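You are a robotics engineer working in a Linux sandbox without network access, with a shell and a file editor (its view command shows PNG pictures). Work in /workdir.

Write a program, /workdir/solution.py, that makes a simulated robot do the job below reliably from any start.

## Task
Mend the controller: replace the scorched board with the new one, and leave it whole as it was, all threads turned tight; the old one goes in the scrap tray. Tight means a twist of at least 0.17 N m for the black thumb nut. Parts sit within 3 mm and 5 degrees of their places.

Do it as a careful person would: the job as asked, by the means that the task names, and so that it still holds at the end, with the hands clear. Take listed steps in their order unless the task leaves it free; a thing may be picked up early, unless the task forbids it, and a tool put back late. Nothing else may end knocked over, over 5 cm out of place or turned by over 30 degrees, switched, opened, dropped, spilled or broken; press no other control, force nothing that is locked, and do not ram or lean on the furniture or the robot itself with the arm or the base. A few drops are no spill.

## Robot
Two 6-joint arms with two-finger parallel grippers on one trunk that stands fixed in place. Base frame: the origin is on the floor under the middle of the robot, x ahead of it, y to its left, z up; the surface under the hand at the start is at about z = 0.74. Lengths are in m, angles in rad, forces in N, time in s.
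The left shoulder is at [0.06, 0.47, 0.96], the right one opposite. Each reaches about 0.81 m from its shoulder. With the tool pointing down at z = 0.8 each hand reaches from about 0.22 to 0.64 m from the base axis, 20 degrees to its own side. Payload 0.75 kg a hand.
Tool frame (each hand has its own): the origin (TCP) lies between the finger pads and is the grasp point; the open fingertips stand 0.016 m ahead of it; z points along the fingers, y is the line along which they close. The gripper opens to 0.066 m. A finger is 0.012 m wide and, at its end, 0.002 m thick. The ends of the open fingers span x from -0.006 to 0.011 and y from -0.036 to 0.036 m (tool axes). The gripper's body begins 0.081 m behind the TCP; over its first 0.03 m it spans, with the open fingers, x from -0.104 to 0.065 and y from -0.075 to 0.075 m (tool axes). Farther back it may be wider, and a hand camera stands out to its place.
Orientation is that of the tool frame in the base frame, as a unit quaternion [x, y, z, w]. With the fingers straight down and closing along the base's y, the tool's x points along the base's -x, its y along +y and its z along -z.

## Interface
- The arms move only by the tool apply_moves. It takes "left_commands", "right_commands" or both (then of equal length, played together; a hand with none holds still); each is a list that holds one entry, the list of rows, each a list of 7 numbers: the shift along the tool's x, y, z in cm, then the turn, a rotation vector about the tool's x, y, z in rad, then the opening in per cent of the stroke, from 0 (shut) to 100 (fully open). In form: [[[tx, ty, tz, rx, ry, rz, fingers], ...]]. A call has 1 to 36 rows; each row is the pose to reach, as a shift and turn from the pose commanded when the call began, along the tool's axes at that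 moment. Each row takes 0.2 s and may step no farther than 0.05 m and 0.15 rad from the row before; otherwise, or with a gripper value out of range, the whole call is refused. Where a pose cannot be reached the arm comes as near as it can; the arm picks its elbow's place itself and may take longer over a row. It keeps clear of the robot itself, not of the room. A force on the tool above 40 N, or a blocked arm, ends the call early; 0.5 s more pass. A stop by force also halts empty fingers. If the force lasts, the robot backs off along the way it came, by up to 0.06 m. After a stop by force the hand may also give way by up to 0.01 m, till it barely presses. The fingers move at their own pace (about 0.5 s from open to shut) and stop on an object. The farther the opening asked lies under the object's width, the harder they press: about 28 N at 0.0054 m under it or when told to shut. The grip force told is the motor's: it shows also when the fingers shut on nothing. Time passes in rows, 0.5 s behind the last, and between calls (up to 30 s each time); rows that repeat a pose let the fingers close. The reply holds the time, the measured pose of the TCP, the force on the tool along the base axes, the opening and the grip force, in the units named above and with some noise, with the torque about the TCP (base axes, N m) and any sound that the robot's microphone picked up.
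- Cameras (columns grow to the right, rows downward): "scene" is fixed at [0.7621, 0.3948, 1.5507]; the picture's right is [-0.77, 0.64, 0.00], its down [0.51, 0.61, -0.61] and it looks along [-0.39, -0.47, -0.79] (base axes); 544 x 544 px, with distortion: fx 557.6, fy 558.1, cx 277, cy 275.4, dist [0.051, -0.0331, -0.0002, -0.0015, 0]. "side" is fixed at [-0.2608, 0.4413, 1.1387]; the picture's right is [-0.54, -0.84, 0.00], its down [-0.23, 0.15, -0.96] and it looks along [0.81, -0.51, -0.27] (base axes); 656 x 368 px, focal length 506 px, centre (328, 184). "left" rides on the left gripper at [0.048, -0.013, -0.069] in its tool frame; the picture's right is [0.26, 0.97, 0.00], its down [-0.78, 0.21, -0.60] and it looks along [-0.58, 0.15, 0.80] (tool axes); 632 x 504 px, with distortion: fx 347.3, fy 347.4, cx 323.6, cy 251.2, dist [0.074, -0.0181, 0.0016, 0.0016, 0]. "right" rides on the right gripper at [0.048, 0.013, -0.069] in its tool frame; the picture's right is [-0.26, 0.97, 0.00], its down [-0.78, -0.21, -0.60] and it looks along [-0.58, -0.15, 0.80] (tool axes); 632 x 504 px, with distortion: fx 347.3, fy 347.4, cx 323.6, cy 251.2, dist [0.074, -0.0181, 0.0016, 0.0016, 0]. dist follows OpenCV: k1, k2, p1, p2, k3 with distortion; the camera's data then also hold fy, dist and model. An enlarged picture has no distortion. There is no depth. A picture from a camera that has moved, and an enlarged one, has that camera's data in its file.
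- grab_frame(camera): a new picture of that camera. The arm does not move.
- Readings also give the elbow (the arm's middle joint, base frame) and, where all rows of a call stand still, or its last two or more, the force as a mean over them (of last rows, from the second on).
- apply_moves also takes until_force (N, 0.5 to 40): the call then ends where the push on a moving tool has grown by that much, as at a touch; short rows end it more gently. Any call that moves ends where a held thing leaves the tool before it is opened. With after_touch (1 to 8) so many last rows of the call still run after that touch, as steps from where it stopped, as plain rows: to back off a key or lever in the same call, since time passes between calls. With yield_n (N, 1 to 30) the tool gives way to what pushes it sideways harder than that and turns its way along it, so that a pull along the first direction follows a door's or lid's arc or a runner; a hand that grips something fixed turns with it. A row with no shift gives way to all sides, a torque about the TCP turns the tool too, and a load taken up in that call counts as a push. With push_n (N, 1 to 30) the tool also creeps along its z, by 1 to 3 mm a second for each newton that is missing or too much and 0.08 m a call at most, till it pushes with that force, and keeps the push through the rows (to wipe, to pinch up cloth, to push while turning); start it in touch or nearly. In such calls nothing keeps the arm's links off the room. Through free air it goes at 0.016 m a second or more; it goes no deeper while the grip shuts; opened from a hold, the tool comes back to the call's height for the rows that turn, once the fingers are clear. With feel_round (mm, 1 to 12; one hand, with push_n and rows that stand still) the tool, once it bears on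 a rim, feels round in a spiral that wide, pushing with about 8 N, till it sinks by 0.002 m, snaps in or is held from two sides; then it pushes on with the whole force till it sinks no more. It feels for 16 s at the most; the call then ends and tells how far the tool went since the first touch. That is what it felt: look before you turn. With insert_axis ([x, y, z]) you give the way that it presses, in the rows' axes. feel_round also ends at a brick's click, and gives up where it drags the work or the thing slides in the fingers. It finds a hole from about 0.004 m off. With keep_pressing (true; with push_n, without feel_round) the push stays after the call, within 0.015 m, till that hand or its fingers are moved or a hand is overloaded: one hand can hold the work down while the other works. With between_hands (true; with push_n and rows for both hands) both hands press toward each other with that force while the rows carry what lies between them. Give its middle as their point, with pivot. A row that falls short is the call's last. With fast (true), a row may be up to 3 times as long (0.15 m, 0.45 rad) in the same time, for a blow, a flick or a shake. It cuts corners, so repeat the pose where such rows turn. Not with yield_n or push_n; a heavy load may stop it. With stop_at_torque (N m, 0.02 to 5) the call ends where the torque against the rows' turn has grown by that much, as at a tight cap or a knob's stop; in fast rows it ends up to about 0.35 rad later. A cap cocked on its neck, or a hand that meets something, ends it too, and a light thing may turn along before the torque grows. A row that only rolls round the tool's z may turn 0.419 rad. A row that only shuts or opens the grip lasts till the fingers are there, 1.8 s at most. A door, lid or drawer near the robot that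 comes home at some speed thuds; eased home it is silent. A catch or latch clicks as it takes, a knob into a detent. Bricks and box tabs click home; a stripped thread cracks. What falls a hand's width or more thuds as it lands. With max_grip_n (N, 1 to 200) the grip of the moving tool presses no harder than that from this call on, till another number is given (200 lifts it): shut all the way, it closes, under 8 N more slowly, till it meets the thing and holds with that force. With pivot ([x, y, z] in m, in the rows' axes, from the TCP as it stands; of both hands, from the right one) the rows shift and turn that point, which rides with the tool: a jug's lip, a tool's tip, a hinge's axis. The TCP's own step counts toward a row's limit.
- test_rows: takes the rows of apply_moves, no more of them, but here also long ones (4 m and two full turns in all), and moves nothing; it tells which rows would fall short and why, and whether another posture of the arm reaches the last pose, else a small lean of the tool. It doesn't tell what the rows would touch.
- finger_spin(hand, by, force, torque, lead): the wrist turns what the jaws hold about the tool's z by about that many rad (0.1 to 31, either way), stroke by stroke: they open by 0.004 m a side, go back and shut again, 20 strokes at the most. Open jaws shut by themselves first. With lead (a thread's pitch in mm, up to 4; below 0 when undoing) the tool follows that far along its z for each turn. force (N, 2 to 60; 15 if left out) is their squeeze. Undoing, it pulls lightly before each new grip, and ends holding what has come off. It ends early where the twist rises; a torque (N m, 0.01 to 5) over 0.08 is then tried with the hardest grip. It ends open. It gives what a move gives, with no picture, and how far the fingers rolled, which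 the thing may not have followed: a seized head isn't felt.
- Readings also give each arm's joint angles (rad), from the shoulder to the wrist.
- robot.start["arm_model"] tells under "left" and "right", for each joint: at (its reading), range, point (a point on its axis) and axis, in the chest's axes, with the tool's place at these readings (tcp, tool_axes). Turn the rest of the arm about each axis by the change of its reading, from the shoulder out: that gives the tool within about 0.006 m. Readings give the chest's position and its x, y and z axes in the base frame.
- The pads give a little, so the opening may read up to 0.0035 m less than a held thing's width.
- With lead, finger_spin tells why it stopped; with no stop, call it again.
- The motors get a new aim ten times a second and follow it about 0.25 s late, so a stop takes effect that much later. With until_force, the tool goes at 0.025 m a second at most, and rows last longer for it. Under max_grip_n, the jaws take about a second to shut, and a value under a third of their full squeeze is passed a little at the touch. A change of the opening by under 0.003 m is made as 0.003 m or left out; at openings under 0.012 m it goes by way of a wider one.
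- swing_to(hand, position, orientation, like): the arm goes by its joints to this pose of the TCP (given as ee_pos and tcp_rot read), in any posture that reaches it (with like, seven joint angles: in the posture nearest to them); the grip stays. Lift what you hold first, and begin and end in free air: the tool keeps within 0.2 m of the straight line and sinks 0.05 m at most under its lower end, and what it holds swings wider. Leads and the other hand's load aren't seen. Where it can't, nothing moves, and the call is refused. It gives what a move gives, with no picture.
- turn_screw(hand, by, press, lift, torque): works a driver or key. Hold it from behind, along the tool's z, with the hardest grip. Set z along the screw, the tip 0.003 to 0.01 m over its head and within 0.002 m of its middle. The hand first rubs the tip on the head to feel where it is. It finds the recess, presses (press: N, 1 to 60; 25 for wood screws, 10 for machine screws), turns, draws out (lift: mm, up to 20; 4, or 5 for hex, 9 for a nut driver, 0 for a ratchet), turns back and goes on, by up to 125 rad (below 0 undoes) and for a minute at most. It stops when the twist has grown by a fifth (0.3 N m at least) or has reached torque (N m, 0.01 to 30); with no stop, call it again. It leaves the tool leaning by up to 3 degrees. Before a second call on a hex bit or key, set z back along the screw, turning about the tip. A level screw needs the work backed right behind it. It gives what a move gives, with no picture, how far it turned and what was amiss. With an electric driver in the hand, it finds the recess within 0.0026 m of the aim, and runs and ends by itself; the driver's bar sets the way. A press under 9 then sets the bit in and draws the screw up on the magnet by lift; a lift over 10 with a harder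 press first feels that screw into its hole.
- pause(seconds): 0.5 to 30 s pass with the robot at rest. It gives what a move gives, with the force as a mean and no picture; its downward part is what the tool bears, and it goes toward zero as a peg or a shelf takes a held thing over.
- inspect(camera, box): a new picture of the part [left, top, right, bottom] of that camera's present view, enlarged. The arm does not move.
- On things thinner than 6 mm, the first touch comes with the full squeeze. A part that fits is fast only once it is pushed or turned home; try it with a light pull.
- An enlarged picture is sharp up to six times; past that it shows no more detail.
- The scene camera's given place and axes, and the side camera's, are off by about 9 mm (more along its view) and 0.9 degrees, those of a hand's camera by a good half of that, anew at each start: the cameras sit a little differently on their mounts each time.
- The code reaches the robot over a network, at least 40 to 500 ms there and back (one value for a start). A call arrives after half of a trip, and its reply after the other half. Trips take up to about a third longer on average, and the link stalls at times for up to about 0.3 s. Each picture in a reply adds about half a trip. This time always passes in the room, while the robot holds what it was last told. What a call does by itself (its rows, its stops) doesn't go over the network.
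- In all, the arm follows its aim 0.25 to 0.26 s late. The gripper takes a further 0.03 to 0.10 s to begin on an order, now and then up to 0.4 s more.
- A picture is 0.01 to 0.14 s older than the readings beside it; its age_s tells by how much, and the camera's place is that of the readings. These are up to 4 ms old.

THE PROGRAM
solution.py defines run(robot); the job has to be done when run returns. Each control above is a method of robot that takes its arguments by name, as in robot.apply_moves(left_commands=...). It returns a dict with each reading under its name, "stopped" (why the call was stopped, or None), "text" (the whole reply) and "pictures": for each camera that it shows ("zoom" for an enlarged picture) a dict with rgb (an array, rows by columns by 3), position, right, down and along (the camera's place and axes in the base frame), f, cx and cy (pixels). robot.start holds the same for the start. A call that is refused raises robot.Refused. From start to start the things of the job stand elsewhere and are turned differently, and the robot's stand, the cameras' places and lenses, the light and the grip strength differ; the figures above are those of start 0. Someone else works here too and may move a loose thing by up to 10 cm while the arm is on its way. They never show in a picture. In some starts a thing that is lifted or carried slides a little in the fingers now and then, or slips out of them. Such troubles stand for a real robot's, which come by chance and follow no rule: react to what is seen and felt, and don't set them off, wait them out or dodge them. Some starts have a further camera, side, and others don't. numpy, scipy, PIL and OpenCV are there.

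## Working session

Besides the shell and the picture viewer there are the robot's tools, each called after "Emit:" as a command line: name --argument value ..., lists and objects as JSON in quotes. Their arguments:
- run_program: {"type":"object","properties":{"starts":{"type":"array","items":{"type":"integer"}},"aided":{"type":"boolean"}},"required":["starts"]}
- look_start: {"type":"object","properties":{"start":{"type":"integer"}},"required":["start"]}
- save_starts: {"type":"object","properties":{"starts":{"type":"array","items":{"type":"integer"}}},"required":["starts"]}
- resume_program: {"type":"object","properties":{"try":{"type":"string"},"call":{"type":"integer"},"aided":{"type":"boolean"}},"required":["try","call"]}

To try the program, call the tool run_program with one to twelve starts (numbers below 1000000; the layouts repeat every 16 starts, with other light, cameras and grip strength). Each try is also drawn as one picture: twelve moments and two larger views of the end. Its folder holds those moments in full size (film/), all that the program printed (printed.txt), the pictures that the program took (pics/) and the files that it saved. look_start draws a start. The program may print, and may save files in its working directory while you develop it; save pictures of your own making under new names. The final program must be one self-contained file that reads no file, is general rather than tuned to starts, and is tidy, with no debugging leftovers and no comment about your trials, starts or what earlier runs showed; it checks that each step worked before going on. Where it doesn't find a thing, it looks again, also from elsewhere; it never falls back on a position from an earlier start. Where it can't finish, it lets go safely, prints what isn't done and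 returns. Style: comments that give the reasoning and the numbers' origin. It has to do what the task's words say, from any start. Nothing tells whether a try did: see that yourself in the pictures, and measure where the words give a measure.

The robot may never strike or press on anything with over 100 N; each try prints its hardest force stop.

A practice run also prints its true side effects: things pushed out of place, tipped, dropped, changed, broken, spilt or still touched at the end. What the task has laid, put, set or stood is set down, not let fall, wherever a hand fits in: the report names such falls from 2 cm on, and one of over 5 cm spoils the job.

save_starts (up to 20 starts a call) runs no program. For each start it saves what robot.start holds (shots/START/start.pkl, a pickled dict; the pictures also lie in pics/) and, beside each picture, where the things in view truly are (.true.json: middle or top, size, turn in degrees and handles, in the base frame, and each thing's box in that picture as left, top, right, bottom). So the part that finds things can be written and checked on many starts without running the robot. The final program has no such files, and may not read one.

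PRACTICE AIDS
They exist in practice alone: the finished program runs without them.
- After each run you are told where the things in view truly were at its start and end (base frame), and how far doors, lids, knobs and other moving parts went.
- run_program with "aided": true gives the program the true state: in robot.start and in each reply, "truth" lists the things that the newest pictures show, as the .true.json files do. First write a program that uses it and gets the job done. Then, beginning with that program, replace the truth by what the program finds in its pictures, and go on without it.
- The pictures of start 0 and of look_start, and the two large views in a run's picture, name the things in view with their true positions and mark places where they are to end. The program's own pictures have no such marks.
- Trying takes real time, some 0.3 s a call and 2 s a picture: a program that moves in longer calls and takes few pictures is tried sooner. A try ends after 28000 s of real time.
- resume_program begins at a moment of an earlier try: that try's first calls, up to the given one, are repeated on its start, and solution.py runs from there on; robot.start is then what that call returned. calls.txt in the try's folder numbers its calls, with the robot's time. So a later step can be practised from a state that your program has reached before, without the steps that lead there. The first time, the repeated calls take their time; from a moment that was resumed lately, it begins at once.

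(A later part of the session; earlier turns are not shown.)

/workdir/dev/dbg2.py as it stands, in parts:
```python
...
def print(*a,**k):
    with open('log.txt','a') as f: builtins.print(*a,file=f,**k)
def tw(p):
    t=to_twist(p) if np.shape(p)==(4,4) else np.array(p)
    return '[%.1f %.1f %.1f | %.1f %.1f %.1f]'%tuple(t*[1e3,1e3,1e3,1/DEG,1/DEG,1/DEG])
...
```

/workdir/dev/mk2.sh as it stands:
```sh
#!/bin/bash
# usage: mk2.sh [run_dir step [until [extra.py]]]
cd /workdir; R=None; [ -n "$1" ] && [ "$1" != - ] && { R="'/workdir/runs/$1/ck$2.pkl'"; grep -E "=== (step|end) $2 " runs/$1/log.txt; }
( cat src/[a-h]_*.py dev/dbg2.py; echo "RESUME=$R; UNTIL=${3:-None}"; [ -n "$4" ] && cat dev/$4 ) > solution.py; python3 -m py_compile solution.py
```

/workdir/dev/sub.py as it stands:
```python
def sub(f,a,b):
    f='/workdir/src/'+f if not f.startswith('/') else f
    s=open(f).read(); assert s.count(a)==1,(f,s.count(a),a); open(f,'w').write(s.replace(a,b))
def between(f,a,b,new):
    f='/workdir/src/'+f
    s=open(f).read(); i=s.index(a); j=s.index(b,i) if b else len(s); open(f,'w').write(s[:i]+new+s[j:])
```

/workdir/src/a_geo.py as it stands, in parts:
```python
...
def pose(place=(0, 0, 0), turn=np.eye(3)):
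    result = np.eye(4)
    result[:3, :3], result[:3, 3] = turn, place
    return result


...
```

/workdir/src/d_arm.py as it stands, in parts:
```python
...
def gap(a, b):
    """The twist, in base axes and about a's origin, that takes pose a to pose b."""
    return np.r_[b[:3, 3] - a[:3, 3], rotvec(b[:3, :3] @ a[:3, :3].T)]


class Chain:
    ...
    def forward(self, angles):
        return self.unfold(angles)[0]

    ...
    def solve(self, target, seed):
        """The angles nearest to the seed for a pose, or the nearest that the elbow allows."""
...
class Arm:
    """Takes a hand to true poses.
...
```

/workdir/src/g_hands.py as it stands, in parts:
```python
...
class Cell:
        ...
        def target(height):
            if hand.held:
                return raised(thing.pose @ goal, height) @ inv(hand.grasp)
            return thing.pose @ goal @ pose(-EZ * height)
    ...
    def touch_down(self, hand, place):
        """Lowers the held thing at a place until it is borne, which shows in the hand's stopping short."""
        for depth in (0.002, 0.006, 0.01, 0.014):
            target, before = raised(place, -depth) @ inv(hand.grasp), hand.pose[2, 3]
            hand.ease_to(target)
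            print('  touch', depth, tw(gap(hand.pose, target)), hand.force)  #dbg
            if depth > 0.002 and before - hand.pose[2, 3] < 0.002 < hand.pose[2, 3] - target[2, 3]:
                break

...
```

Emit:
run_program --starts '[64,65,66,67,68,69,70,71,72,73,74,75]'

```text
start 64: the program ran to its end; ended at 1048 s after 522 calls; force stops 0; side effects: none; picture: runs/037_start64/film.png
truly, at the start (base frame, m): controller base middle [0.443, -0.081, 0.78], turned -23.0 degrees; fan hood middle [0.443, -0.081, 0.791], turned -23.0 degrees; board middle [0.493, -0.226, 0.773], turned -54.0 degrees; black thumb nut middle [0.385, -0.056, 0.821], turned -23.0 degrees; black thumb nut middle [0.501, -0.106, 0.821], turned -23.0 degrees; scrap top [0.445, 0.23, 0.744], turned -90.0 degrees; scrap tray middle [0.445, 0.23, 0.754], turned -90.0 degrees; card rest middle [0.49, -0.223, 0.751], turned -54.0 degrees; controller leaflet middle [0.716, -0.065, 0.873], turned -78.0 degrees
truly, at the end (base frame, m): controller base middle [0.44, -0.081, 0.78], turned -23.0 degrees; fan hood middle [0.44, -0.081, 0.791], turned -23.0 degrees; board middle [0.47, -0.094, 0.781], turned -23.0 degrees; black thumb nut middle [0.382, -0.057, 0.821], turned -23.0 degrees; black thumb nut middle [0.498, -0.105, 0.821], turned 0.0 degrees; scorched board middle [0.45, 0.225, 0.75], turned -91.0 degrees; scrap top [0.445, 0.23, 0.744], turned -90.0 degrees; scrap tray middle [0.445, 0.23, 0.754], turned -90.0 degrees; card rest middle [0.49, -0.223, 0.751], turned -54.0 degrees; label middle [0.443, 0.6, 0.815], turned -90.0 degrees; label feeder middle [0.476, 0.6, 0.777], turned -90.0 degrees

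start 65: the program ran to its end; ended at 1170 s after 559 calls; force stops 0; side effects: none; picture: runs/037_start65/film.png
truly, at the start (base frame, m): controller base middle [0.309, -0.042, 0.78], turned -54.0 degrees; fan hood middle [0.309, -0.042, 0.791], turned -54.0 degrees; board middle [0.463, -0.153, 0.773], turned -77.0 degrees; black thumb nut middle [0.272, 0.01, 0.821], turned -54.0 degrees; black thumb nut middle [0.345, -0.093, 0.821], turned -54.0 degrees; scrap top [0.445, 0.23, 0.744], turned -90.0 degrees; card rest middle [0.462, -0.149, 0.751], turned -77.0 degrees; scrap tray middle [0.445, 0.23, 0.754], turned -90.0 degrees; controller leaflet middle [0.685, -0.122, 0.873], turned -72.0 degrees
truly, at the end (base frame, m): controller base middle [0.31, -0.039, 0.78], turned -54.0 degrees; fan hood middle [0.31, -0.039, 0.791], turned -54.0 degrees; board middle [0.329, -0.066, 0.781], turned -54.0 degrees; black thumb nut middle [0.273, 0.012, 0.821], turned -58.0 degrees; black thumb nut middle [0.347, -0.09, 0.821], turned -62.0 degrees; scorched board middle [0.452, 0.225, 0.75], turned -90.0 degrees; scrap top [0.445, 0.23, 0.744], turned -90.0 degrees; scrap tray middle [0.445, 0.23, 0.754], turned -90.0 degrees; label middle [0.443, 0.6, 0.815], turned -90.0 degrees; card rest middle [0.462, -0.149, 0.751], turned -77.0 degrees; label feeder middle [0.476, 0.6, 0.777], turned -90.0 degrees

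start 66: the program ran to its end; ended at 888 s after 458 calls; force stops 0; side effects: none; picture: runs/037_start66/film.png
truly, at the start (base frame, m): controller base middle [0.412, -0.073, 0.78], turned -60.0 degrees; fan hood middle [0.412, -0.073, 0.791], turned -60.0 degrees; board middle [0.254, -0.2, 0.773], turned -95.0 degrees; black thumb nut middle [0.381, -0.019, 0.821], turned -60.0 degrees; black thumb nut middle [0.444, -0.128, 0.821], turned -60.0 degrees; scrap top [0.395, 0.23, 0.744], turned -90.0 degrees; scrap tray middle [0.395, 0.23, 0.754], turned -90.0 degrees; card rest middle [0.254, -0.197, 0.751], turned -95.0 degrees; controller leaflet middle [0.653, -0.087, 0.873], turned -88.0 degrees
truly, at the end (base frame, m): controller base middle [0.414, -0.075, 0.78], turned -60.0 degrees; fan hood middle [0.414, -0.075, 0.791], turned -60.0 degrees; board middle [0.43, -0.103, 0.781], turned -60.0 degrees; black thumb nut middle [0.382, -0.02, 0.821], turned -34.0 degrees; black thumb nut middle [0.445, -0.129, 0.821], turned -29.0 degrees; scorched board middle [0.399, 0.232, 0.75], turned 98.0 degrees; scrap top [0.395, 0.229, 0.744], turned -90.0 degrees; scrap tray middle [0.395, 0.229, 0.754], turned -90.0 degrees; card rest middle [0.254, -0.198, 0.751], turned -95.0 degrees; label middle [0.393, 0.6, 0.815], turned -90.0 degrees; label feeder middle [0.426, 0.6, 0.777], turned -90.0 degrees

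start 67: the program ran to its end; ended at 886 s after 479 calls; force stops 0; side effects: none; picture: runs/037_start67/film.png
truly, at the start (base frame, m): controller base middle [0.405, -0.108, 0.78], turned -152.0 degrees; fan hood middle [0.405, -0.108, 0.791], turned -152.0 degrees; board middle [0.393, -0.283, 0.773], turned -110.0 degrees; black thumb nut middle [0.46, -0.078, 0.821], turned -152.0 degrees; black thumb nut middle [0.349, -0.137, 0.821], turned -152.0 degrees; scrap top [0.445, 0.18, 0.744], turned -90.0 degrees; scrap tray middle [0.445, 0.18, 0.754], turned -90.0 degrees; card rest middle [0.394, -0.28, 0.751], turned -110.0 degrees; controller leaflet middle [0.67, -0.116, 0.873], turned -74.0 degrees
truly, at the end (base frame, m): controller base middle [0.41, -0.106, 0.78], turned -152.0 degrees; fan hood middle [0.409, -0.106, 0.791], turned -153.0 degrees; board middle [0.38, -0.121, 0.781], turned -152.0 degrees; black thumb nut middle [0.465, -0.077, 0.821], turned -154.0 degrees; black thumb nut middle [0.354, -0.135, 0.821], turned -171.0 degrees; scorched board middle [0.447, 0.177, 0.75], turned 93.0 degrees; scrap top [0.446, 0.178, 0.744], turned -90.0 degrees; card rest middle [0.394, -0.279, 0.751], turned -110.0 degrees; label middle [0.443, 0.55, 0.815], turned -90.0 degrees; scrap tray middle [0.446, 0.178, 0.754], turned -90.0 degrees; label feeder middle [0.476, 0.55, 0.777], turned -90.0 degrees; mailer right inner wall middle [0.357, 0.703, 0.741], turned to 0.0 degrees (shut 90.0, open 0.0)
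truly, parts that move: mailer right inner wall turns from 90 (shut) to 0 (open) degrees: 0 at the start, 0 to 0 on the way, 0 at the end

start 68: the program ran to its end; ended at 1164 s after 646 calls; force stops 0; side effects: none; picture: runs/037_start68/film.png
truly, at the start (base frame, m): controller base middle [0.444, 0.057, 0.78], turned -93.0 degrees; fan hood middle [0.444, 0.057, 0.791], turned -93.0 degrees; board middle [0.467, -0.112, 0.773], turned -110.0 degrees; black thumb nut middle [0.446, 0.12, 0.821], turned -93.0 degrees; black thumb nut middle [0.441, -0.006, 0.821], turned -93.0 degrees; scrap top [0.495, 0.28, 0.744], turned -90.0 degrees; scrap tray middle [0.495, 0.28, 0.754], turned -90.0 degrees; card rest middle [0.468, -0.109, 0.751], turned -110.0 degrees; controller leaflet middle [0.631, -0.095, 0.873], turned -88.0 degrees; label middle [0.493, 0.65, 0.815], turned -90.0 degrees
truly, at the end (base frame, m): controller base middle [0.445, 0.055, 0.78], turned -92.0 degrees; fan hood middle [0.445, 0.054, 0.791], turned -92.0 degrees; board middle [0.443, 0.022, 0.781], turned -92.0 degrees; black thumb nut middle [0.447, 0.118, 0.821], turned -130.0 degrees; black thumb nut middle [0.442, -0.008, 0.821], turned -99.0 degrees; scorched board middle [0.5, 0.276, 0.75], turned -90.0 degrees; scrap top [0.495, 0.28, 0.744], turned -90.0 degrees; scrap tray middle [0.495, 0.28, 0.754], turned -90.0 degrees; card rest middle [0.469, -0.109, 0.751], turned -110.0 degrees; label middle [0.493, 0.65, 0.815], turned -90.0 degrees; controller leaflet middle [0.631, -0.095, 0.873], turned -88.0 degrees; label feeder middle [0.526, 0.65, 0.777], turned -90.0 degrees

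start 69: the program ran to its end; ended at 1097 s after 483 calls; force stops 0; side effects: none; picture: runs/037_start69/film.png
truly, at the start (base frame, m): controller base middle [0.311, -0.047, 0.78], turned -66.0 degrees; fan hood middle [0.311, -0.047, 0.791], turned -66.0 degrees; board middle [0.425, -0.197, 0.773], turned -97.0 degrees; black thumb nut middle [0.285, 0.011, 0.821], turned -66.0 degrees; black thumb nut middle [0.336, -0.105, 0.821], turned -66.0 degrees; scrap top [0.395, 0.23, 0.744], turned -90.0 degrees; scrap tray middle [0.395, 0.23, 0.754], turned -90.0 degrees; controller leaflet middle [0.635, 0.075, 0.873], turned -105.0 degrees; card rest middle [0.425, -0.194, 0.751], turned -97.0 degrees
truly, at the end (base frame, m): controller base middle [0.31, -0.048, 0.78], turned -66.0 degrees; fan hood middle [0.311, -0.049, 0.791], turned -66.0 degrees; board middle [0.324, -0.079, 0.781], turned -66.0 degrees; black thumb nut middle [0.285, 0.009, 0.821], turned -72.0 degrees; black thumb nut middle [0.336, -0.106, 0.821], turned -52.0 degrees; scorched board middle [0.4, 0.234, 0.75], turned 91.0 degrees; scrap top [0.395, 0.23, 0.744], turned -90.0 degrees; scrap tray middle [0.395, 0.23, 0.754], turned -90.0 degrees; card rest middle [0.425, -0.194, 0.751], turned -97.0 degrees; label middle [0.393, 0.6, 0.815], turned -90.0 degrees; label feeder middle [0.426, 0.6, 0.777], turned -90.0 degrees

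start 70: the program ran to its end; ended at 1096 s after 463 calls; force stops 0; side effects: none; picture: runs/037_start70/film.png
truly, at the start (base frame, m): controller base middle [0.316, -0.054, 0.78], turned -70.0 degrees; fan hood middle [0.316, -0.054, 0.791], turned -70.0 degrees; board middle [0.504, -0.277, 0.773], turned -94.0 degrees; black thumb nut middle [0.295, 0.005, 0.821], turned -70.0 degrees; black thumb nut middle [0.337, -0.114, 0.821], turned -70.0 degrees; scrap top [0.472, 0.049, 0.744], turned 87.0 degrees; scrap tray middle [0.472, 0.049, 0.754], turned 87.0 degrees; card rest middle [0.504, -0.273, 0.751], turned -94.0 degrees; controller leaflet middle [0.73, -0.002, 0.873], turned -74.0 degrees
truly, at the end (base frame, m): controller base middle [0.308, -0.046, 0.78], turned -68.0 degrees; fan hood middle [0.308, -0.045, 0.791], turned -68.0 degrees; board middle [0.32, -0.076, 0.781], turned -68.0 degrees; black thumb nut middle [0.284, 0.013, 0.821], turned -45.0 degrees; black thumb nut middle [0.331, -0.104, 0.821], turned -45.0 degrees; scorched board middle [0.475, 0.05, 0.75], turned 83.0 degrees; scrap top [0.473, 0.048, 0.744], turned 87.0 degrees; label middle [0.443, 0.55, 0.815], turned -90.0 degrees; card rest middle [0.504, -0.273, 0.751], turned -94.0 degrees; label feeder middle [0.476, 0.55, 0.777], turned -90.0 degrees; scrap tray middle [0.473, 0.048, 0.754], turned 87.0 degrees; mailer right inner wall middle [0.357, 0.703, 0.741], turned to 0.0 degrees (shut 90.0, open 0.0)
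truly, parts that move: mailer right inner wall turns from 90 (shut) to 0 (open) degrees: 0 at the start, 0 to 0 on the way, 0 at the end

start 71: the program ran to its end; ended at 1266 s after 547 calls; force stops 0; side effects: dr hood is still touched; picture: runs/037_start71/film.png
truly, at the start (base frame, m): controller base middle [0.423, 0.056, 0.78], turned -95.0 degrees; fan hood middle [0.423, 0.056, 0.791], turned -95.0 degrees; board middle [0.554, -0.113, 0.773], turned -73.0 degrees; black thumb nut middle [0.428, 0.119, 0.821], turned -95.0 degrees; black thumb nut middle [0.417, -0.007, 0.821], turned -95.0 degrees; scrap top [0.545, 0.33, 0.744], turned -90.0 degrees; card rest middle [0.553, -0.109, 0.751], turned -73.0 degrees; scrap tray middle [0.545, 0.33, 0.754], turned -90.0 degrees
truly, at the end (base frame, m): controller base middle [0.384, 0.048, 0.791], turned -96.0 degrees; fan hood middle [0.384, 0.046, 0.802], turned -96.0 degrees; board middle [0.38, 0.015, 0.79], turned -96.0 degrees; black thumb nut middle [0.392, 0.107, 0.837], turned -82.0 degrees; black thumb nut middle [0.378, -0.018, 0.827], turned -81.0 degrees; scorched board middle [0.547, 0.329, 0.75], turned 96.0 degrees; scrap top [0.545, 0.33, 0.744], turned -90.0 degrees; card rest middle [0.553, -0.109, 0.751], turned -73.0 degrees; scrap tray middle [0.545, 0.33, 0.754], turned -90.0 degrees; controller leaflet middle [0.831, 0.129, 0.873], turned -96.0 degrees
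FAILED at step 12

start 72: the program ran to its end; ended at 974 s after 465 calls; force stops 2, the hardest at 46 N; side effects: none; picture: runs/037_start72/film.png
truly, at the start (base frame, m): controller base middle [0.304, -0.069, 0.78], turned -102.0 degrees; fan hood middle [0.304, -0.069, 0.791], turned -102.0 degrees; board middle [0.427, -0.151, 0.773], turned -113.0 degrees; black thumb nut middle [0.317, -0.008, 0.821], turned -102.0 degrees; black thumb nut middle [0.29, -0.131, 0.821], turned -102.0 degrees; scrap top [0.492, 0.115, 0.744], turned 155.0 degrees; card rest middle [0.429, -0.148, 0.751], turned -113.0 degrees; scrap tray middle [0.492, 0.115, 0.754], turned 155.0 degrees
truly, at the end (base frame, m): controller base middle [0.298, -0.069, 0.78], turned -106.0 degrees; fan hood middle [0.298, -0.07, 0.791], turned -106.0 degrees; board middle [0.289, -0.101, 0.781], turned -106.0 degrees; black thumb nut middle [0.315, -0.009, 0.821], turned -110.0 degrees; black thumb nut middle [0.281, -0.13, 0.821], turned 157.0 degrees; scorched board middle [0.492, 0.108, 0.75], turned 177.0 degrees; scrap top [0.492, 0.115, 0.744], turned 155.0 degrees; card rest middle [0.429, -0.147, 0.751], turned -113.0 degrees; label middle [0.443, 0.6, 0.815], turned -90.0 degrees; label feeder middle [0.476, 0.6, 0.777], turned -90.0 degrees; scrap tray middle [0.492, 0.115, 0.754], turned 155.0 degrees

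start 73: the program ran to its end; ended at 1002 s after 564 calls; force stops 0; side effects: none; picture: runs/037_start73/film.png
truly, at the start (base frame, m): controller base middle [0.476, -0.145, 0.78], turned -61.0 degrees; fan hood middle [0.476, -0.145, 0.791], turned -61.0 degrees; board middle [0.347, -0.276, 0.773], turned -65.0 degrees; black thumb nut middle [0.446, -0.09, 0.821], turned -61.0 degrees; black thumb nut middle [0.507, -0.201, 0.821], turned -61.0 degrees; scrap top [0.445, 0.13, 0.744], turned -90.0 degrees; scrap tray middle [0.445, 0.13, 0.754], turned -90.0 degrees; card rest middle [0.345, -0.273, 0.751], turned -65.0 degrees; controller leaflet middle [0.71, -0.12, 0.873], turned -97.0 degrees
truly, at the end (base frame, m): controller base middle [0.477, -0.143, 0.78], turned -60.0 degrees; fan hood middle [0.477, -0.144, 0.791], turned -61.0 degrees; board middle [0.493, -0.172, 0.781], turned -60.0 degrees; black thumb nut middle [0.445, -0.088, 0.821], turned -35.0 degrees; black thumb nut middle [0.508, -0.198, 0.821], turned -23.0 degrees; scorched board middle [0.45, 0.129, 0.75], turned 86.0 degrees; scrap top [0.445, 0.13, 0.744], turned -90.0 degrees; card rest middle [0.345, -0.273, 0.751], turned -65.0 degrees; label middle [0.443, 0.5, 0.815], turned -90.0 degrees; label feeder middle [0.476, 0.5, 0.777], turned -90.0 degrees; scrap tray middle [0.445, 0.13, 0.754], turned -90.0 degrees; mailer right inner wall middle [0.357, 0.653, 0.741], turned to 0.0 degrees (shut 90.0, open 0.0); mailer right wall top middle [0.357, 0.693, 0.741], turned to 0.0 degrees (shut 90.0, open 0.0)
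truly, parts that move: mailer right inner wall turns from 90 (shut) to 0 (open) degrees: 0 at the start, 0 to 0 on the way, 0 at the end; mailer right wall top turns from 90 (shut) to 0 (open) degrees: 0 at the start, 0 to 0 on the way, 0 at the end

start 74: the program ran to its end; ended at 997 s after 467 calls; force stops 0; side effects: none; picture: runs/037_start74/film.png
truly, at the start (base frame, m): controller base middle [0.476, 0.092, 0.78], turned -54.0 degrees; fan hood middle [0.476, 0.092, 0.791], turned -54.0 degrees; board middle [0.406, -0.124, 0.773], turned -52.0 degrees; black thumb nut middle [0.439, 0.143, 0.821], turned -54.0 degrees; black thumb nut middle [0.513, 0.041, 0.821], turned -54.0 degrees; scrap top [0.495, 0.28, 0.744], turned -90.0 degrees; card rest middle [0.403, -0.121, 0.751], turned -52.0 degrees; scrap tray middle [0.495, 0.28, 0.754], turned -90.0 degrees; controller leaflet middle [0.683, 0.0, 0.873], turned -92.0 degrees
truly, at the end (base frame, m): controller base middle [0.476, 0.089, 0.78], turned -54.0 degrees; fan hood middle [0.477, 0.09, 0.791], turned -54.0 degrees; board middle [0.495, 0.063, 0.781], turned -54.0 degrees; black thumb nut middle [0.439, 0.14, 0.821], turned -62.0 degrees; black thumb nut middle [0.513, 0.038, 0.821], turned -56.0 degrees; scorched board middle [0.5, 0.28, 0.75], turned 91.0 degrees; scrap top [0.495, 0.279, 0.744], turned -90.0 degrees; scrap tray middle [0.495, 0.279, 0.754], turned -90.0 degrees; card rest middle [0.404, -0.122, 0.751], turned -52.0 degrees; label middle [0.493, 0.65, 0.815], turned -90.0 degrees; label feeder middle [0.526, 0.65, 0.777], turned -90.0 degrees

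start 75: the program ran to its end; ended at 889 s after 485 calls; force stops 0; side effects: none; picture: runs/037_start75/film.png
truly, at the start (base frame, m): controller base middle [0.46, -0.128, 0.78], turned -104.0 degrees; fan hood middle [0.46, -0.128, 0.791], turned -104.0 degrees; board middle [0.555, -0.301, 0.773], turned -78.0 degrees; black thumb nut middle [0.476, -0.067, 0.821], turned -104.0 degrees; black thumb nut middle [0.445, -0.189, 0.821], turned -104.0 degrees; scrap top [0.495, 0.13, 0.744], turned -90.0 degrees; scrap tray middle [0.495, 0.13, 0.754], turned -90.0 degrees; card rest middle [0.554, -0.298, 0.751], turned -78.0 degrees; controller leaflet middle [0.715, -0.034, 0.873], turned -89.0 degrees
truly, at the end (base frame, m): controller base middle [0.459, -0.125, 0.78], turned -104.0 degrees; fan hood middle [0.459, -0.125, 0.791], turned -104.0 degrees; board middle [0.452, -0.157, 0.781], turned -104.0 degrees; black thumb nut middle [0.475, -0.064, 0.821], turned -91.0 degrees; black thumb nut middle [0.444, -0.186, 0.821], turned -88.0 degrees; scorched board middle [0.5, 0.132, 0.75], turned 96.0 degrees; scrap top [0.495, 0.13, 0.744], turned -90.0 degrees; label middle [0.493, 0.5, 0.815], turned -90.0 degrees; card rest middle [0.555, -0.298, 0.751], turned -78.0 degrees; label feeder middle [0.526, 0.5, 0.777], turned -90.0 degrees; scrap tray middle [0.495, 0.13, 0.754], turned -90.0 degrees; mailer right inner wall middle [0.407, 0.653, 0.741], turned to 0.0 degrees (shut 90.0, open 0.0); mailer right wall top middle [0.407, 0.693, 0.741], turned to 0.0 degrees (shut 90.0, open 0.0)
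truly, parts that move: mailer right inner wall turns from 90 (shut) to 0 (open) degrees: 0 at the start, 0 to 0 on the way, 0 at the end; mailer right wall top turns from 90 (shut) to 0 (open) degrees: 0 at the start, 0 to 0 on the way, 0 at the end
```

```bash
cd /workdir; dev/sum 12 170 14
```

```text
## runs/037_start64/ === end 13 call 522 t 1047.7
77:  STOP 132 stopped in row 6 (right hand): the held thing left the tool; the commanded pose is now the measured one
78:Trying again, since the right hand was stopped in row 6 (right hand): the held thing left the tool; the commanded pose is now the measured one.
79:DROP left nut [457.3 -64.0 749.1 | 0.1 0.4 0.1]
## runs/037_start65/ === end 13 call 559 t 1169.4
## runs/037_start66/ === end 13 call 458 t 887.8
## runs/037_start67/ === end 13 call 479 t 886.5
## runs/037_start68/ === end 13 call 646 t 1164.0
26:  STOP 37 stopped in row 4 (left hand): the arm was blocked; the commanded pose is now the measured one
27:Trying again, since the left hand was stopped in row 4 (left hand): the arm was blocked; the commanded pose is now the measured one.
## runs/037_start69/ === end 13 call 483 t 1096.3
## runs/037_start70/ === end 13 call 463 t 1096.2
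175:  STOP 266 stopped in row 6 (right hand): the held thing left the tool; the commanded pose is now the measured one
176:  HEARD 266 ['heard: thud']
177:Trying again, since the right hand was stopped in row 6 (right hand): the held thing left the tool; the commanded pose is now the measured one.
178:DROP hood [301.5 -179.3 838.5 | -0.5 -0.1 -81.5]
## runs/037_start71/ === step 12 put the controller back in its place call 509 t 1192.9 cpu 50
318:  STOP 526 stopped in row 5 (left hand): the arm was blocked; the commanded pose is now the measured one
319:Trying again, since the left hand was stopped in row 5 (left hand): the arm was blocked; the commanded pose is now the measured one.
320:  STOP 531 stopped in row 4 (left hand): the arm was blocked; the commanded pose is now the measured one
321:Trying again, since the left hand was stopped in row 4 (left hand): the arm was blocked; the commanded pose is now the measured one.
322:  STOP 535 stopped in row 5 (left hand): the arm was blocked; the commanded pose is now the measured one
323:Trying again, since the left hand was stopped in row 5 (left hand): the arm was blocked; the commanded pose is now the measured one.
324:  STOP 539 stopped in row 4 (left hand): the arm was blocked; the commanded pose is now the measured one
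325:Trying again, since the left hand was stopped in row 4 (left hand): the arm was blocked; the commanded pose is now the measured one.
326:  STOP 543 stopped in row 5 (left hand): the arm was blocked; the commanded pose is now the measured one
327:Trying again, since the left hand was stopped in row 5 (left hand): the arm was blocked; the commanded pose is now the measured one.
328:  STOP 547 stopped in row 4 (left hand): the arm was blocked; the commanded pose is now the measured one
331:    raise Upset(f"the {self.name} hand was {self.reply['stopped']}")
332:<run_path>.Upset: the left hand was stopped in row 4 (left hand): the arm was blocked; the commanded pose is now the measured one
344:    raise Trouble(upset) from upset
## runs/037_start72/ === end 13 call 465 t 973.6
81:  STOP 127 stopped in row 5 (right hand): the force on the tool passed its limit at 46 N (the readings are from after the stop); the commanded pose is now the me
82:Trying again, since the right hand was stopped in row 5 (right hand): the force on the tool passed its limit at 46 N (the readings are from after the stop); the comman
85:  STOP 136 stopped in row 5 (right hand): the force on the tool passed its limit at 42 N (the readings are from after the stop); the commanded pose is now the me
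86:Trying again, since the right hand was stopped in row 5 (right hand): the force on the tool passed its limit at 42 N (the readings are from after the stop); the comman
## runs/037_start73/ === end 13 call 564 t 1001.8
197:Trying again, since the hood isn't where it was.
## runs/037_start74/ === end 13 call 467 t 996.6
203:Trying again, since the left nut isn't where it was.
## runs/037_start75/ === end 13 call 485 t 889.4
```

```bash
cd /workdir; sed -n '305,320p' runs/037_start71/log.txt | cut -c1-170; grep plan runs/037_start71/log.txt; sed -n '520,534p' runs/037_start71/calls.txt | cut -c1-220; echo; sed -n '15,32p' runs/037_start68/log.txt | cut -c1-170; echo; sed -n '72,92p' runs/037_start72/log.txt | cut -c1-170; echo; sed -n '68,84p' runs/037_start64/log.txt | cut -c1-170
```

```text
  see r controller 0.73/207 [-0.3 -1.8 -0.1 | -1.3 0.1 -0.1] chi 5
  stage 0.000 miss 0.9 [0.5 0.7 -0.2 | 0.1 -0.1 -0.0]
  STOP 506 stopped in row 11 (right hand): the torque grew by the amount asked; the commanded pose is now the measured one
  wind 0.49 M 0.09 w 0.0205 F 32 [0.6 0.4 2.7]
=== step 12 put the controller back in its place call 509 t 1192.9 cpu 50
  see l controller 0.78/228 [1.8 -1.5 1.2 | -0.5 0.8 0.5] chi 7
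  stage 0.060 miss 3.8 [-0.5 -3.3 2.9 | -0.3 -0.1 0.3]
  see l controller 0.78/193 [0.0 0.7 -0.2 | 0.6 0.2 0.2] chi 3
  stage 0.022 miss 1.2 [1.2 -0.3 -0.1 | 0.0 0.0 0.3]
  see l controller 0.76/118 [0.4 -0.3 0.2 | -0.0 -0.1 -0.3] chi 1
  stage 0.000 miss 1.1 [-1.0 0.0 -0.4 | 0.2 -0.0 -0.1]
  clasp l 0.0396 31.9
  grasp controller 0.59/97 [1.5 0.0 0.6 | -0.1 -0.0 0.3] w 0.0396
  STOP 526 stopped in row 5 (left hand): the arm was blocked; the commanded pose is now the measured one
Trying again, since the left hand was stopped in row 5 (left hand): the arm was blocked; the commanded pose is now the measured one.
  STOP 531 stopped in row 4 (left hand): the arm was blocked; the commanded pose is now the measured one
plan 0.01748655034824572 [427.1 53.7 740.0 | -0.0 -0.0 -95.2] [345.0 -45.0 740.0 | 0.0 0.0 -90.0]
520 1218.2 s apply_moves
521 1220.3 s apply_moves
522 1222.3 s apply_moves
523 1224.3 s apply_moves
524 1226.3 s apply_moves
525 1226.8 s grab_frame
526 1229.2 s apply_moves
527 1230.7 s pause
528 1232.2 s pause
529 1234.2 s apply_moves
530 1236.2 s apply_moves
531 1238.0 s apply_moves
532 1239.5 s pause
533 1240.9 s pause
534 1242.9 s apply_moves

  see l scrap tray 0.88/113 [-1.7 -0.1 -1.8 | -2.0 0.0 0.4] chi 2
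=== step 1 bring the controller within reach call 21 t 30.8 cpu 18
plan 0.018962677136316674 [442.5 57.0 740.0 | -0.0 -0.0 -92.5] [330.0 -45.0 740.0 | 0.0 0.0 -90.0]
  see l controller 0.82/309 [-0.6 1.9 0.3 | 0.8 -0.2 -0.0] chi 6
  stage 0.060 miss 2.4 [-0.6 -0.4 3.8 | -1.0 -0.7 -0.1]
  see l controller 0.83/308 [0.3 0.4 0.1 | 0.5 -0.2 0.0] chi 4
  stage 0.022 miss 1.1 [-1.0 0.4 -0.3 | -0.2 -0.0 0.1]
  see l controller 0.77/256 [-0.1 0.4 -0.2 | 0.4 -0.1 0.0] chi 4
  stage 0.000 miss 1.4 [-1.2 -0.4 -0.9 | 0.0 -0.0 0.1]
  clasp l 0.0395 33.4
  grasp controller 0.73/263 [-1.8 -0.0 1.3 | -0.1 0.7 -0.1] w 0.0395
  STOP 37 stopped in row 4 (left hand): the arm was blocked; the commanded pose is now the measured one
Trying again, since the left hand was stopped in row 4 (left hand): the arm was blocked; the commanded pose is now the measured one.
  grasp controller 0.70/249 [-1.8 -0.0 1.4 | -0.2 1.0 -0.1] w 0.0395
  touch 0.002 [-0.1 -0.1 -2.4 | -0.1 0.2 0.0] [ 0.5 -1.8 -8.3]
  touch 0.006 [-0.3 0.5 -6.5 | 0.1 0.3 -0.1] [ 1.1 -1.6 -4.2]
  see l controller 0.80/309 [-1.4 -0.0 0.6 | 0.2 0.2 0.1] chi 2
  see l controller 0.89/469 [-2.3 -2.7 -2.0 | -0.7 0.4 0.0] chi 5

  see r controller 0.88/104 [-0.6 -0.4 -0.2 | -0.0 -0.2 -0.4] chi 2
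  stage 0.000 miss 0.8 [0.7 0.3 0.4 | -0.1 -0.2 -0.4]
  clasp r 0.0211 13.6
  wind -5.56 M 0.04 w 0.0208 F 13 [-0.9 -2.2  0.2]
  gauge 0.76/94 0.82/46 [0.5 -0.4 13.0 | 0.1 0.1 -0.0] hand 13.2 rise 7.2 [-0.6 1.4 0.3 | 0.4 0.1 0.1] [-0.1 -0.8 -3.1]
  grasp right nut 0.79/44 [0.6 -0.2 0.1 | -0.1 1.4 -0.0] w 0.0208
  grasp right nut 0.77/42 [0.5 -0.2 0.1 | -0.0 1.7 -0.0] w 0.0208
  touch 0.002 [-0.3 -0.8 -1.5 | -0.1 0.1 0.1] [-3.2 -1.7  7.6]
  touch 0.006 [-0.8 -0.8 -3.3 | -0.2 0.4 -0.2] [-6.1 -1.5 19.2]
  STOP 127 stopped in row 5 (right hand): the force on the tool passed its limit at 46 N (the readings are from after the stop); the commanded pose is now the me
Trying again, since the right hand was stopped in row 5 (right hand): the force on the tool passed its limit at 46 N (the readings are from after the stop); the commanded
  grasp right nut 0.76/44 [0.3 -0.2 -1.9 | 0.1 3.4 -0.0] w 0.0208
  touch 0.002 [0.9 0.3 -1.4 | 0.3 -0.1 -0.2] [-2.5 -2.3 12. ]
  STOP 136 stopped in row 5 (right hand): the force on the tool passed its limit at 42 N (the readings are from after the stop); the commanded pose is now the me
Trying again, since the right hand was stopped in row 5 (right hand): the force on the tool passed its limit at 42 N (the readings are from after the stop); the commanded
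  grasp right nut 0.82/48 [0.4 -0.2 -1.9 | -0.0 3.0 -0.0] w 0.0208
  touch 0.002 [-0.4 0.1 -5.1 | -0.1 0.0 0.1] [-2.2 -1.7  2.9]
  touch 0.006 [-0.6 -0.0 -7.6 | -0.1 0.0 0.1] [-1.8 -0.9  1.7]
  see r right nut 0.88/50 [0.9 -1.6 -1.3 | 0.2 0.3 0.0] chi 1
=== step 4 lift off the hood call 148 t 331.0 cpu 26
  see r controller 0.78/290 [1.1 1.2 -1.4 | 0.1 -0.2 -0.1] chi 0

  stage 0.000 miss 2.1 [1.5 1.3 -1.1 | 0.2 -0.0 -0.5]
  see r controller 0.89/227 [-0.2 0.1 -0.2 | 0.1 -0.0 -0.1] chi 1
  stage 0.000 miss 2.0 [1.3 1.4 -1.2 | 0.1 -0.1 0.1]
  see r controller 0.87/221 [-0.2 0.4 -0.0 | 0.1 -0.0 -0.0] chi 0
  stage 0.000 miss 1.3 [1.1 0.3 1.0 | 0.1 -0.1 -0.1]
  clasp r 0.0213 11.9
  wind -5.58 M -0.02 w 0.0211 F 15 [ 1.4  2.3 -1.4]
  gauge 0.74/135 0.74/39 [-0.1 -0.2 12.8 | 0.1 0.0 0.0] hand 12.9 rise 7.7 [-1.8 0.8 0.9 | 0.9 0.1 0.3] [ 0.9  1.4 -2.4]
  grasp left nut 0.74/39 [0.4 -0.3 0.1 | -0.2 0.9 -0.0] w 0.0211
  STOP 132 stopped in row 6 (right hand): the held thing left the tool; the commanded pose is now the measured one
Trying again, since the right hand was stopped in row 6 (right hand): the held thing left the tool; the commanded pose is now the measured one.
DROP left nut [457.3 -64.0 749.1 | 0.1 0.4 0.1]
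  see r controller 0.85/324 [-2.0 1.4 -0.4 | -0.1 0.3 0.2] chi 1
  count 1 1.0
  see r left nut 0.90/48 [21.0 3.9 -3.7 | 0.0 0.0 -0.0] chi 0
=== step 3 undo the right nut call 141 t 274.2 cpu 26
  see r controller 0.88/252 [-0.0 -0.6 -0.3 | -0.3 0.2 0.2] chi 1
```

```bash
cd /workdir; cat > dev/x8.py <<'EOF'
_send=Arm.send
def send(s,aims,*a,**k):
    if getattr(s,'held',None):
        np.set_printoptions(precision=3)
        print('SEND from',s.angles,'aim0',s.chain.solve(s.aim,s.angles),'play',s.play[:,0],s.play[:,1])
        for x in aims: print('     ',x,tw(gap(s.chain.forward(s.angles),s.chain.forward(x))))
    try: _send(s,aims,*a,**k)
    finally:
        if getattr(s,'held',None): print('   ->',s.angles,s.force,s.reply['text'][:600] if s.reply['stopped'] else '')
Arm.send=send
TRIES=2
EOF
dev/mk2.sh 037_start71 12 None x8.py; python3 - <<'EOF'
exec(open('/workdir/dev/sub.py').read())
sub('g_hands.py','''            if depth > 0.002 and before - hand.pose[2, 3] < 0.002 < hand.pose[2, 3] - target[2, 3]:
''','''            stuck = before - hand.pose[2, 3] < 0.002 < hand.pose[2, 3] - target[2, 3]
            if hand.force[2] > 9 or (depth > 0.002 and stuck):
''')
sub('g_hands.py','''until it is borne, which shows in the hand's stopping short."""''','''until it is borne: the hand stops short, or is pushed
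        by three times what friction reads."""''')
EOF
```

```text
=== step 12 put the controller back in its place call 509 t 1192.9 cpu 50
```

Emit:
resume_program --try "037_start71" --call 509

```text
start 71: the program ran to its end; ended at 1238 s after 22 calls; force stops 0; side effects: dr hood is still touched; dr nut1 does not stay where it was left; dr board2 does not stay where it was left; dr hood does not stay where it was left; dr nut0 does not stay where it was left; dr base does not stay where it was left; picture: runs/038_start71/film.png
truly, at the start (base frame, m): controller base middle [0.423, 0.056, 0.78], turned -95.0 degrees; fan hood middle [0.423, 0.056, 0.791], turned -95.0 degrees; board middle [0.554, -0.113, 0.773], turned -73.0 degrees; black thumb nut middle [0.428, 0.119, 0.821], turned -95.0 degrees; black thumb nut middle [0.417, -0.007, 0.821], turned -95.0 degrees; scrap top [0.545, 0.33, 0.744], turned -90.0 degrees; card rest middle [0.553, -0.109, 0.751], turned -73.0 degrees; scrap tray middle [0.545, 0.33, 0.754], turned -90.0 degrees
truly, at the end (base frame, m): controller base middle [0.372, 0.008, 0.791], turned -95.0 degrees; fan hood middle [0.372, 0.007, 0.803], turned -95.0 degrees; board middle [0.37, -0.025, 0.791], turned -95.0 degrees; black thumb nut middle [0.379, 0.069, 0.834], turned -81.0 degrees; black thumb nut middle [0.368, -0.056, 0.83], turned -80.0 degrees; scorched board middle [0.547, 0.329, 0.75], turned 96.0 degrees; scrap top [0.545, 0.33, 0.744], turned -90.0 degrees; card rest middle [0.553, -0.109, 0.751], turned -73.0 degrees; scrap tray middle [0.545, 0.33, 0.754], turned -90.0 degrees
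FAILED at step 12
```

```bash
cd /workdir; dev/lastlog 420 | sed -n '9,60p'
```

```text
  clasp l 0.0396 31.7
SEND from [ 1.151  0.95   0.822 -0.26   1.3    1.147] aim0 [ 1.148  0.937  0.819 -0.261  1.295  1.149] play [-0.004 -0.015 -0.    -0.    -0.007  0.001] [0.905 1.131 0.735 0.722 1.064 0.605]
      [ 1.148  0.902  0.813 -0.264  1.295  1.148] [6.1 -6.3 31.0 | -3.1 -1.6 0.1]
      [ 1.148  0.883  0.793 -0.262  1.329  1.141] [6.0 -5.9 48.0 | -3.3 -1.7 0.3]
      [ 1.148  0.883  0.793 -0.262  1.329  1.141] [6.0 -5.9 48.0 | -3.3 -1.7 0.3]
      [ 1.148  0.883  0.793 -0.262  1.329  1.141] [6.0 -5.9 48.0 | -3.3 -1.7 0.3]
      [ 1.148  0.906  0.796 -0.263  1.325  1.142] [5.2 -3.8 33.4 | -2.1 -1.3 0.3]
   -> [ 1.152  0.95   0.809 -0.258  1.326  1.145] [-1.   1.8 -8.9] 
SEND from [ 1.152  0.95   0.809 -0.258  1.326  1.145] aim0 [ 1.148  0.906  0.796 -0.263  1.325  1.142] play [-0.004 -0.021 -0.002 -0.    -0.005  0.   ] [0.905 1.379 0.778 0.721 1.116 0.649]
      [ 1.147  0.892  0.798 -0.264  1.323  1.144] [7.5 -6.5 37.6 | -3.6 -2.0 0.2]
      [ 1.146  0.872  0.791 -0.264  1.33   1.14 ] [8.7 -7.8 51.7 | -4.6 -2.5 0.1]
      [ 1.146  0.872  0.791 -0.264  1.33   1.14 ] [8.7 -7.8 51.7 | -4.6 -2.5 0.1]
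      [ 1.146  0.872  0.791 -0.264  1.33   1.14 ] [8.7 -7.8 51.7 | -4.6 -2.5 0.1]
      [ 1.148  0.9    0.795 -0.263  1.327  1.141] [6.6 -6.2 34.0 | -3.1 -1.8 -0.0]
   -> [ 1.152  0.948  0.817 -0.26   1.321  1.147] [  4.7 -10.   -8.7] 
SEND from [ 1.152  0.948  0.817 -0.26   1.321  1.147] aim0 [ 1.148  0.9    0.795 -0.263  1.327  1.141] play [-0.004 -0.025 -0.007  0.    -0.002 -0.001] [0.906 1.515 0.566 0.705 0.994 0.606]
      [ 1.146  0.885  0.802 -0.264  1.32   1.145] [7.6 -7.5 42.3 | -4.0 -2.0 0.2]
      [ 1.146  0.866  0.787 -0.262  1.333  1.138] [8.6 -9.4 58.2 | -5.1 -2.5 0.0]
      [ 1.146  0.866  0.787 -0.262  1.333  1.138] [8.6 -9.4 58.2 | -5.1 -2.5 0.0]
      [ 1.146  0.866  0.787 -0.262  1.333  1.138] [8.6 -9.4 58.2 | -5.1 -2.5 0.0]
      [ 1.147  0.896  0.79  -0.263  1.33   1.139] [6.9 -7.7 39.3 | -3.5 -1.8 -0.1]
   -> [ 1.148  0.947  0.819 -0.258  1.323  1.141] [  4.7 -11.3  -9.1] 
SEND from [ 1.148  0.947  0.819 -0.258  1.323  1.141] aim0 [ 1.147  0.896  0.79  -0.263  1.33   1.139] play [-0.003 -0.028 -0.011  0.    -0.    -0.001] [0.898 1.613 0.404 0.703 1.072 0.613]
      [ 1.147  0.879  0.8   -0.263  1.324  1.139] [6.1 -9.4 46.4 | -4.3 -2.3 -0.1]
      [ 1.151  0.861  0.783 -0.264  1.335  1.138] [5.4 -13.0 62.7 | -5.6 -2.9 -0.2]
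      [ 1.151  0.861  0.783 -0.264  1.335  1.138] [5.4 -13.0 62.7 | -5.6 -2.9 -0.2]
      [ 1.151  0.861  0.783 -0.264  1.335  1.138] [5.4 -13.0 62.7 | -5.6 -2.9 -0.2]
      [ 1.149  0.893  0.785 -0.263  1.332  1.139] [5.3 -10.6 42.7 | -4.0 -2.1 -0.1]
   -> [ 1.151  0.946  0.817 -0.26   1.321  1.141] [  2.9  -6.2 -10.4] 
SEND from [ 1.151  0.946  0.817 -0.26   1.321  1.141] aim0 [ 1.149  0.893  0.785 -0.263  1.332  1.139] play [-0.002 -0.03  -0.015  0.     0.003 -0.001] [0.929 1.687 0.553 0.691 0.958 0.617]
      [ 1.15   0.874  0.794 -0.263  1.325  1.139] [5.8 -10.2 50.0 | -4.7 -2.3 -0.0]
      [ 1.151  0.857  0.779 -0.262  1.338  1.138] [5.7 -12.5 64.9 | -5.8 -2.7 0.0]
      [ 1.151  0.857  0.779 -0.262  1.338  1.138] [5.7 -12.5 64.9 | -5.8 -2.7 0.0]
      [ 1.151  0.857  0.779 -0.262  1.338  1.138] [5.7 -12.5 64.9 | -5.8 -2.7 0.0]
      [ 1.149  0.89   0.781 -0.263  1.335  1.139] [5.9 -9.8 43.9 | -4.0 -2.0 0.1]
   -> [ 1.152  0.945  0.801 -0.258  1.333  1.138] [  1.7  -2.  -10. ] 
  grasp controller 0.59/100 [0.0 0.0 -0.3 | 0.0 -0.1 0.3] w 0.0396
SEND from [ 1.152  0.944  0.802 -0.258  1.334  1.138] aim0 [ 1.149  0.89   0.781 -0.263  1.335  1.139] play [-0.002 -0.033 -0.015  0.     0.003 -0.001] [0.926 1.75  0.544 0.691 0.958 0.602]
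      [ 1.148  0.871  0.783 -0.262  1.333  1.137] [7.1 -8.9 49.5 | -4.7 -2.3 0.1]
      [ 1.094  0.792  0.921 -0.258  1.256  1.084] [28.8 16.1 53.0 | -4.8 -2.5 -0.8]
      [ 1.038  0.737  1.024 -0.254  1.195  1.026] [50.2 41.6 52.6 | -4.6 -2.6 -1.6]
      [ 0.979  0.693  1.104 -0.248  1.144  0.964] [71.5 67.2 52.5 | -4.4 -2.7 -2.3]
      [ 0.919  0.659  1.166 -0.242  1.103  0.898] [92.7 92.9 52.5 | -4.1 -2.9 -2.9]
      [ 0.919  0.659  1.166 -0.242  1.103  0.898] [92.7 92.9 52.5 | -4.1 -2.9 -2.9]
      [ 0.919  0.659  1.166 -0.242  1.103  0.898] [92.7 92.9 52.5 | -4.1 -2.9 -2.9]
      [ 0.921  0.692  1.163 -0.243  1.106  0.899] [90.8 94.1 34.8 | -2.6 -1.7 -2.9]
  STOP 526 stopped in row 5 (left hand): the arm was blocked; the commanded pose is now the measured one
   -> [ 1.051  0.841  1.031 -0.241  1.199  1.018] [-3.7  7.  -3.3] t: 1229.4
left_ee_pos: [0.3797, 0.0016, 0.8326]
left_tcp_rot: [0.056, 0.991, 0.029, 0.116]
left_contact_force: [-3.7, 7.0, -3.3]
left_moment: [-0.04, -0.1, -0.03]
```

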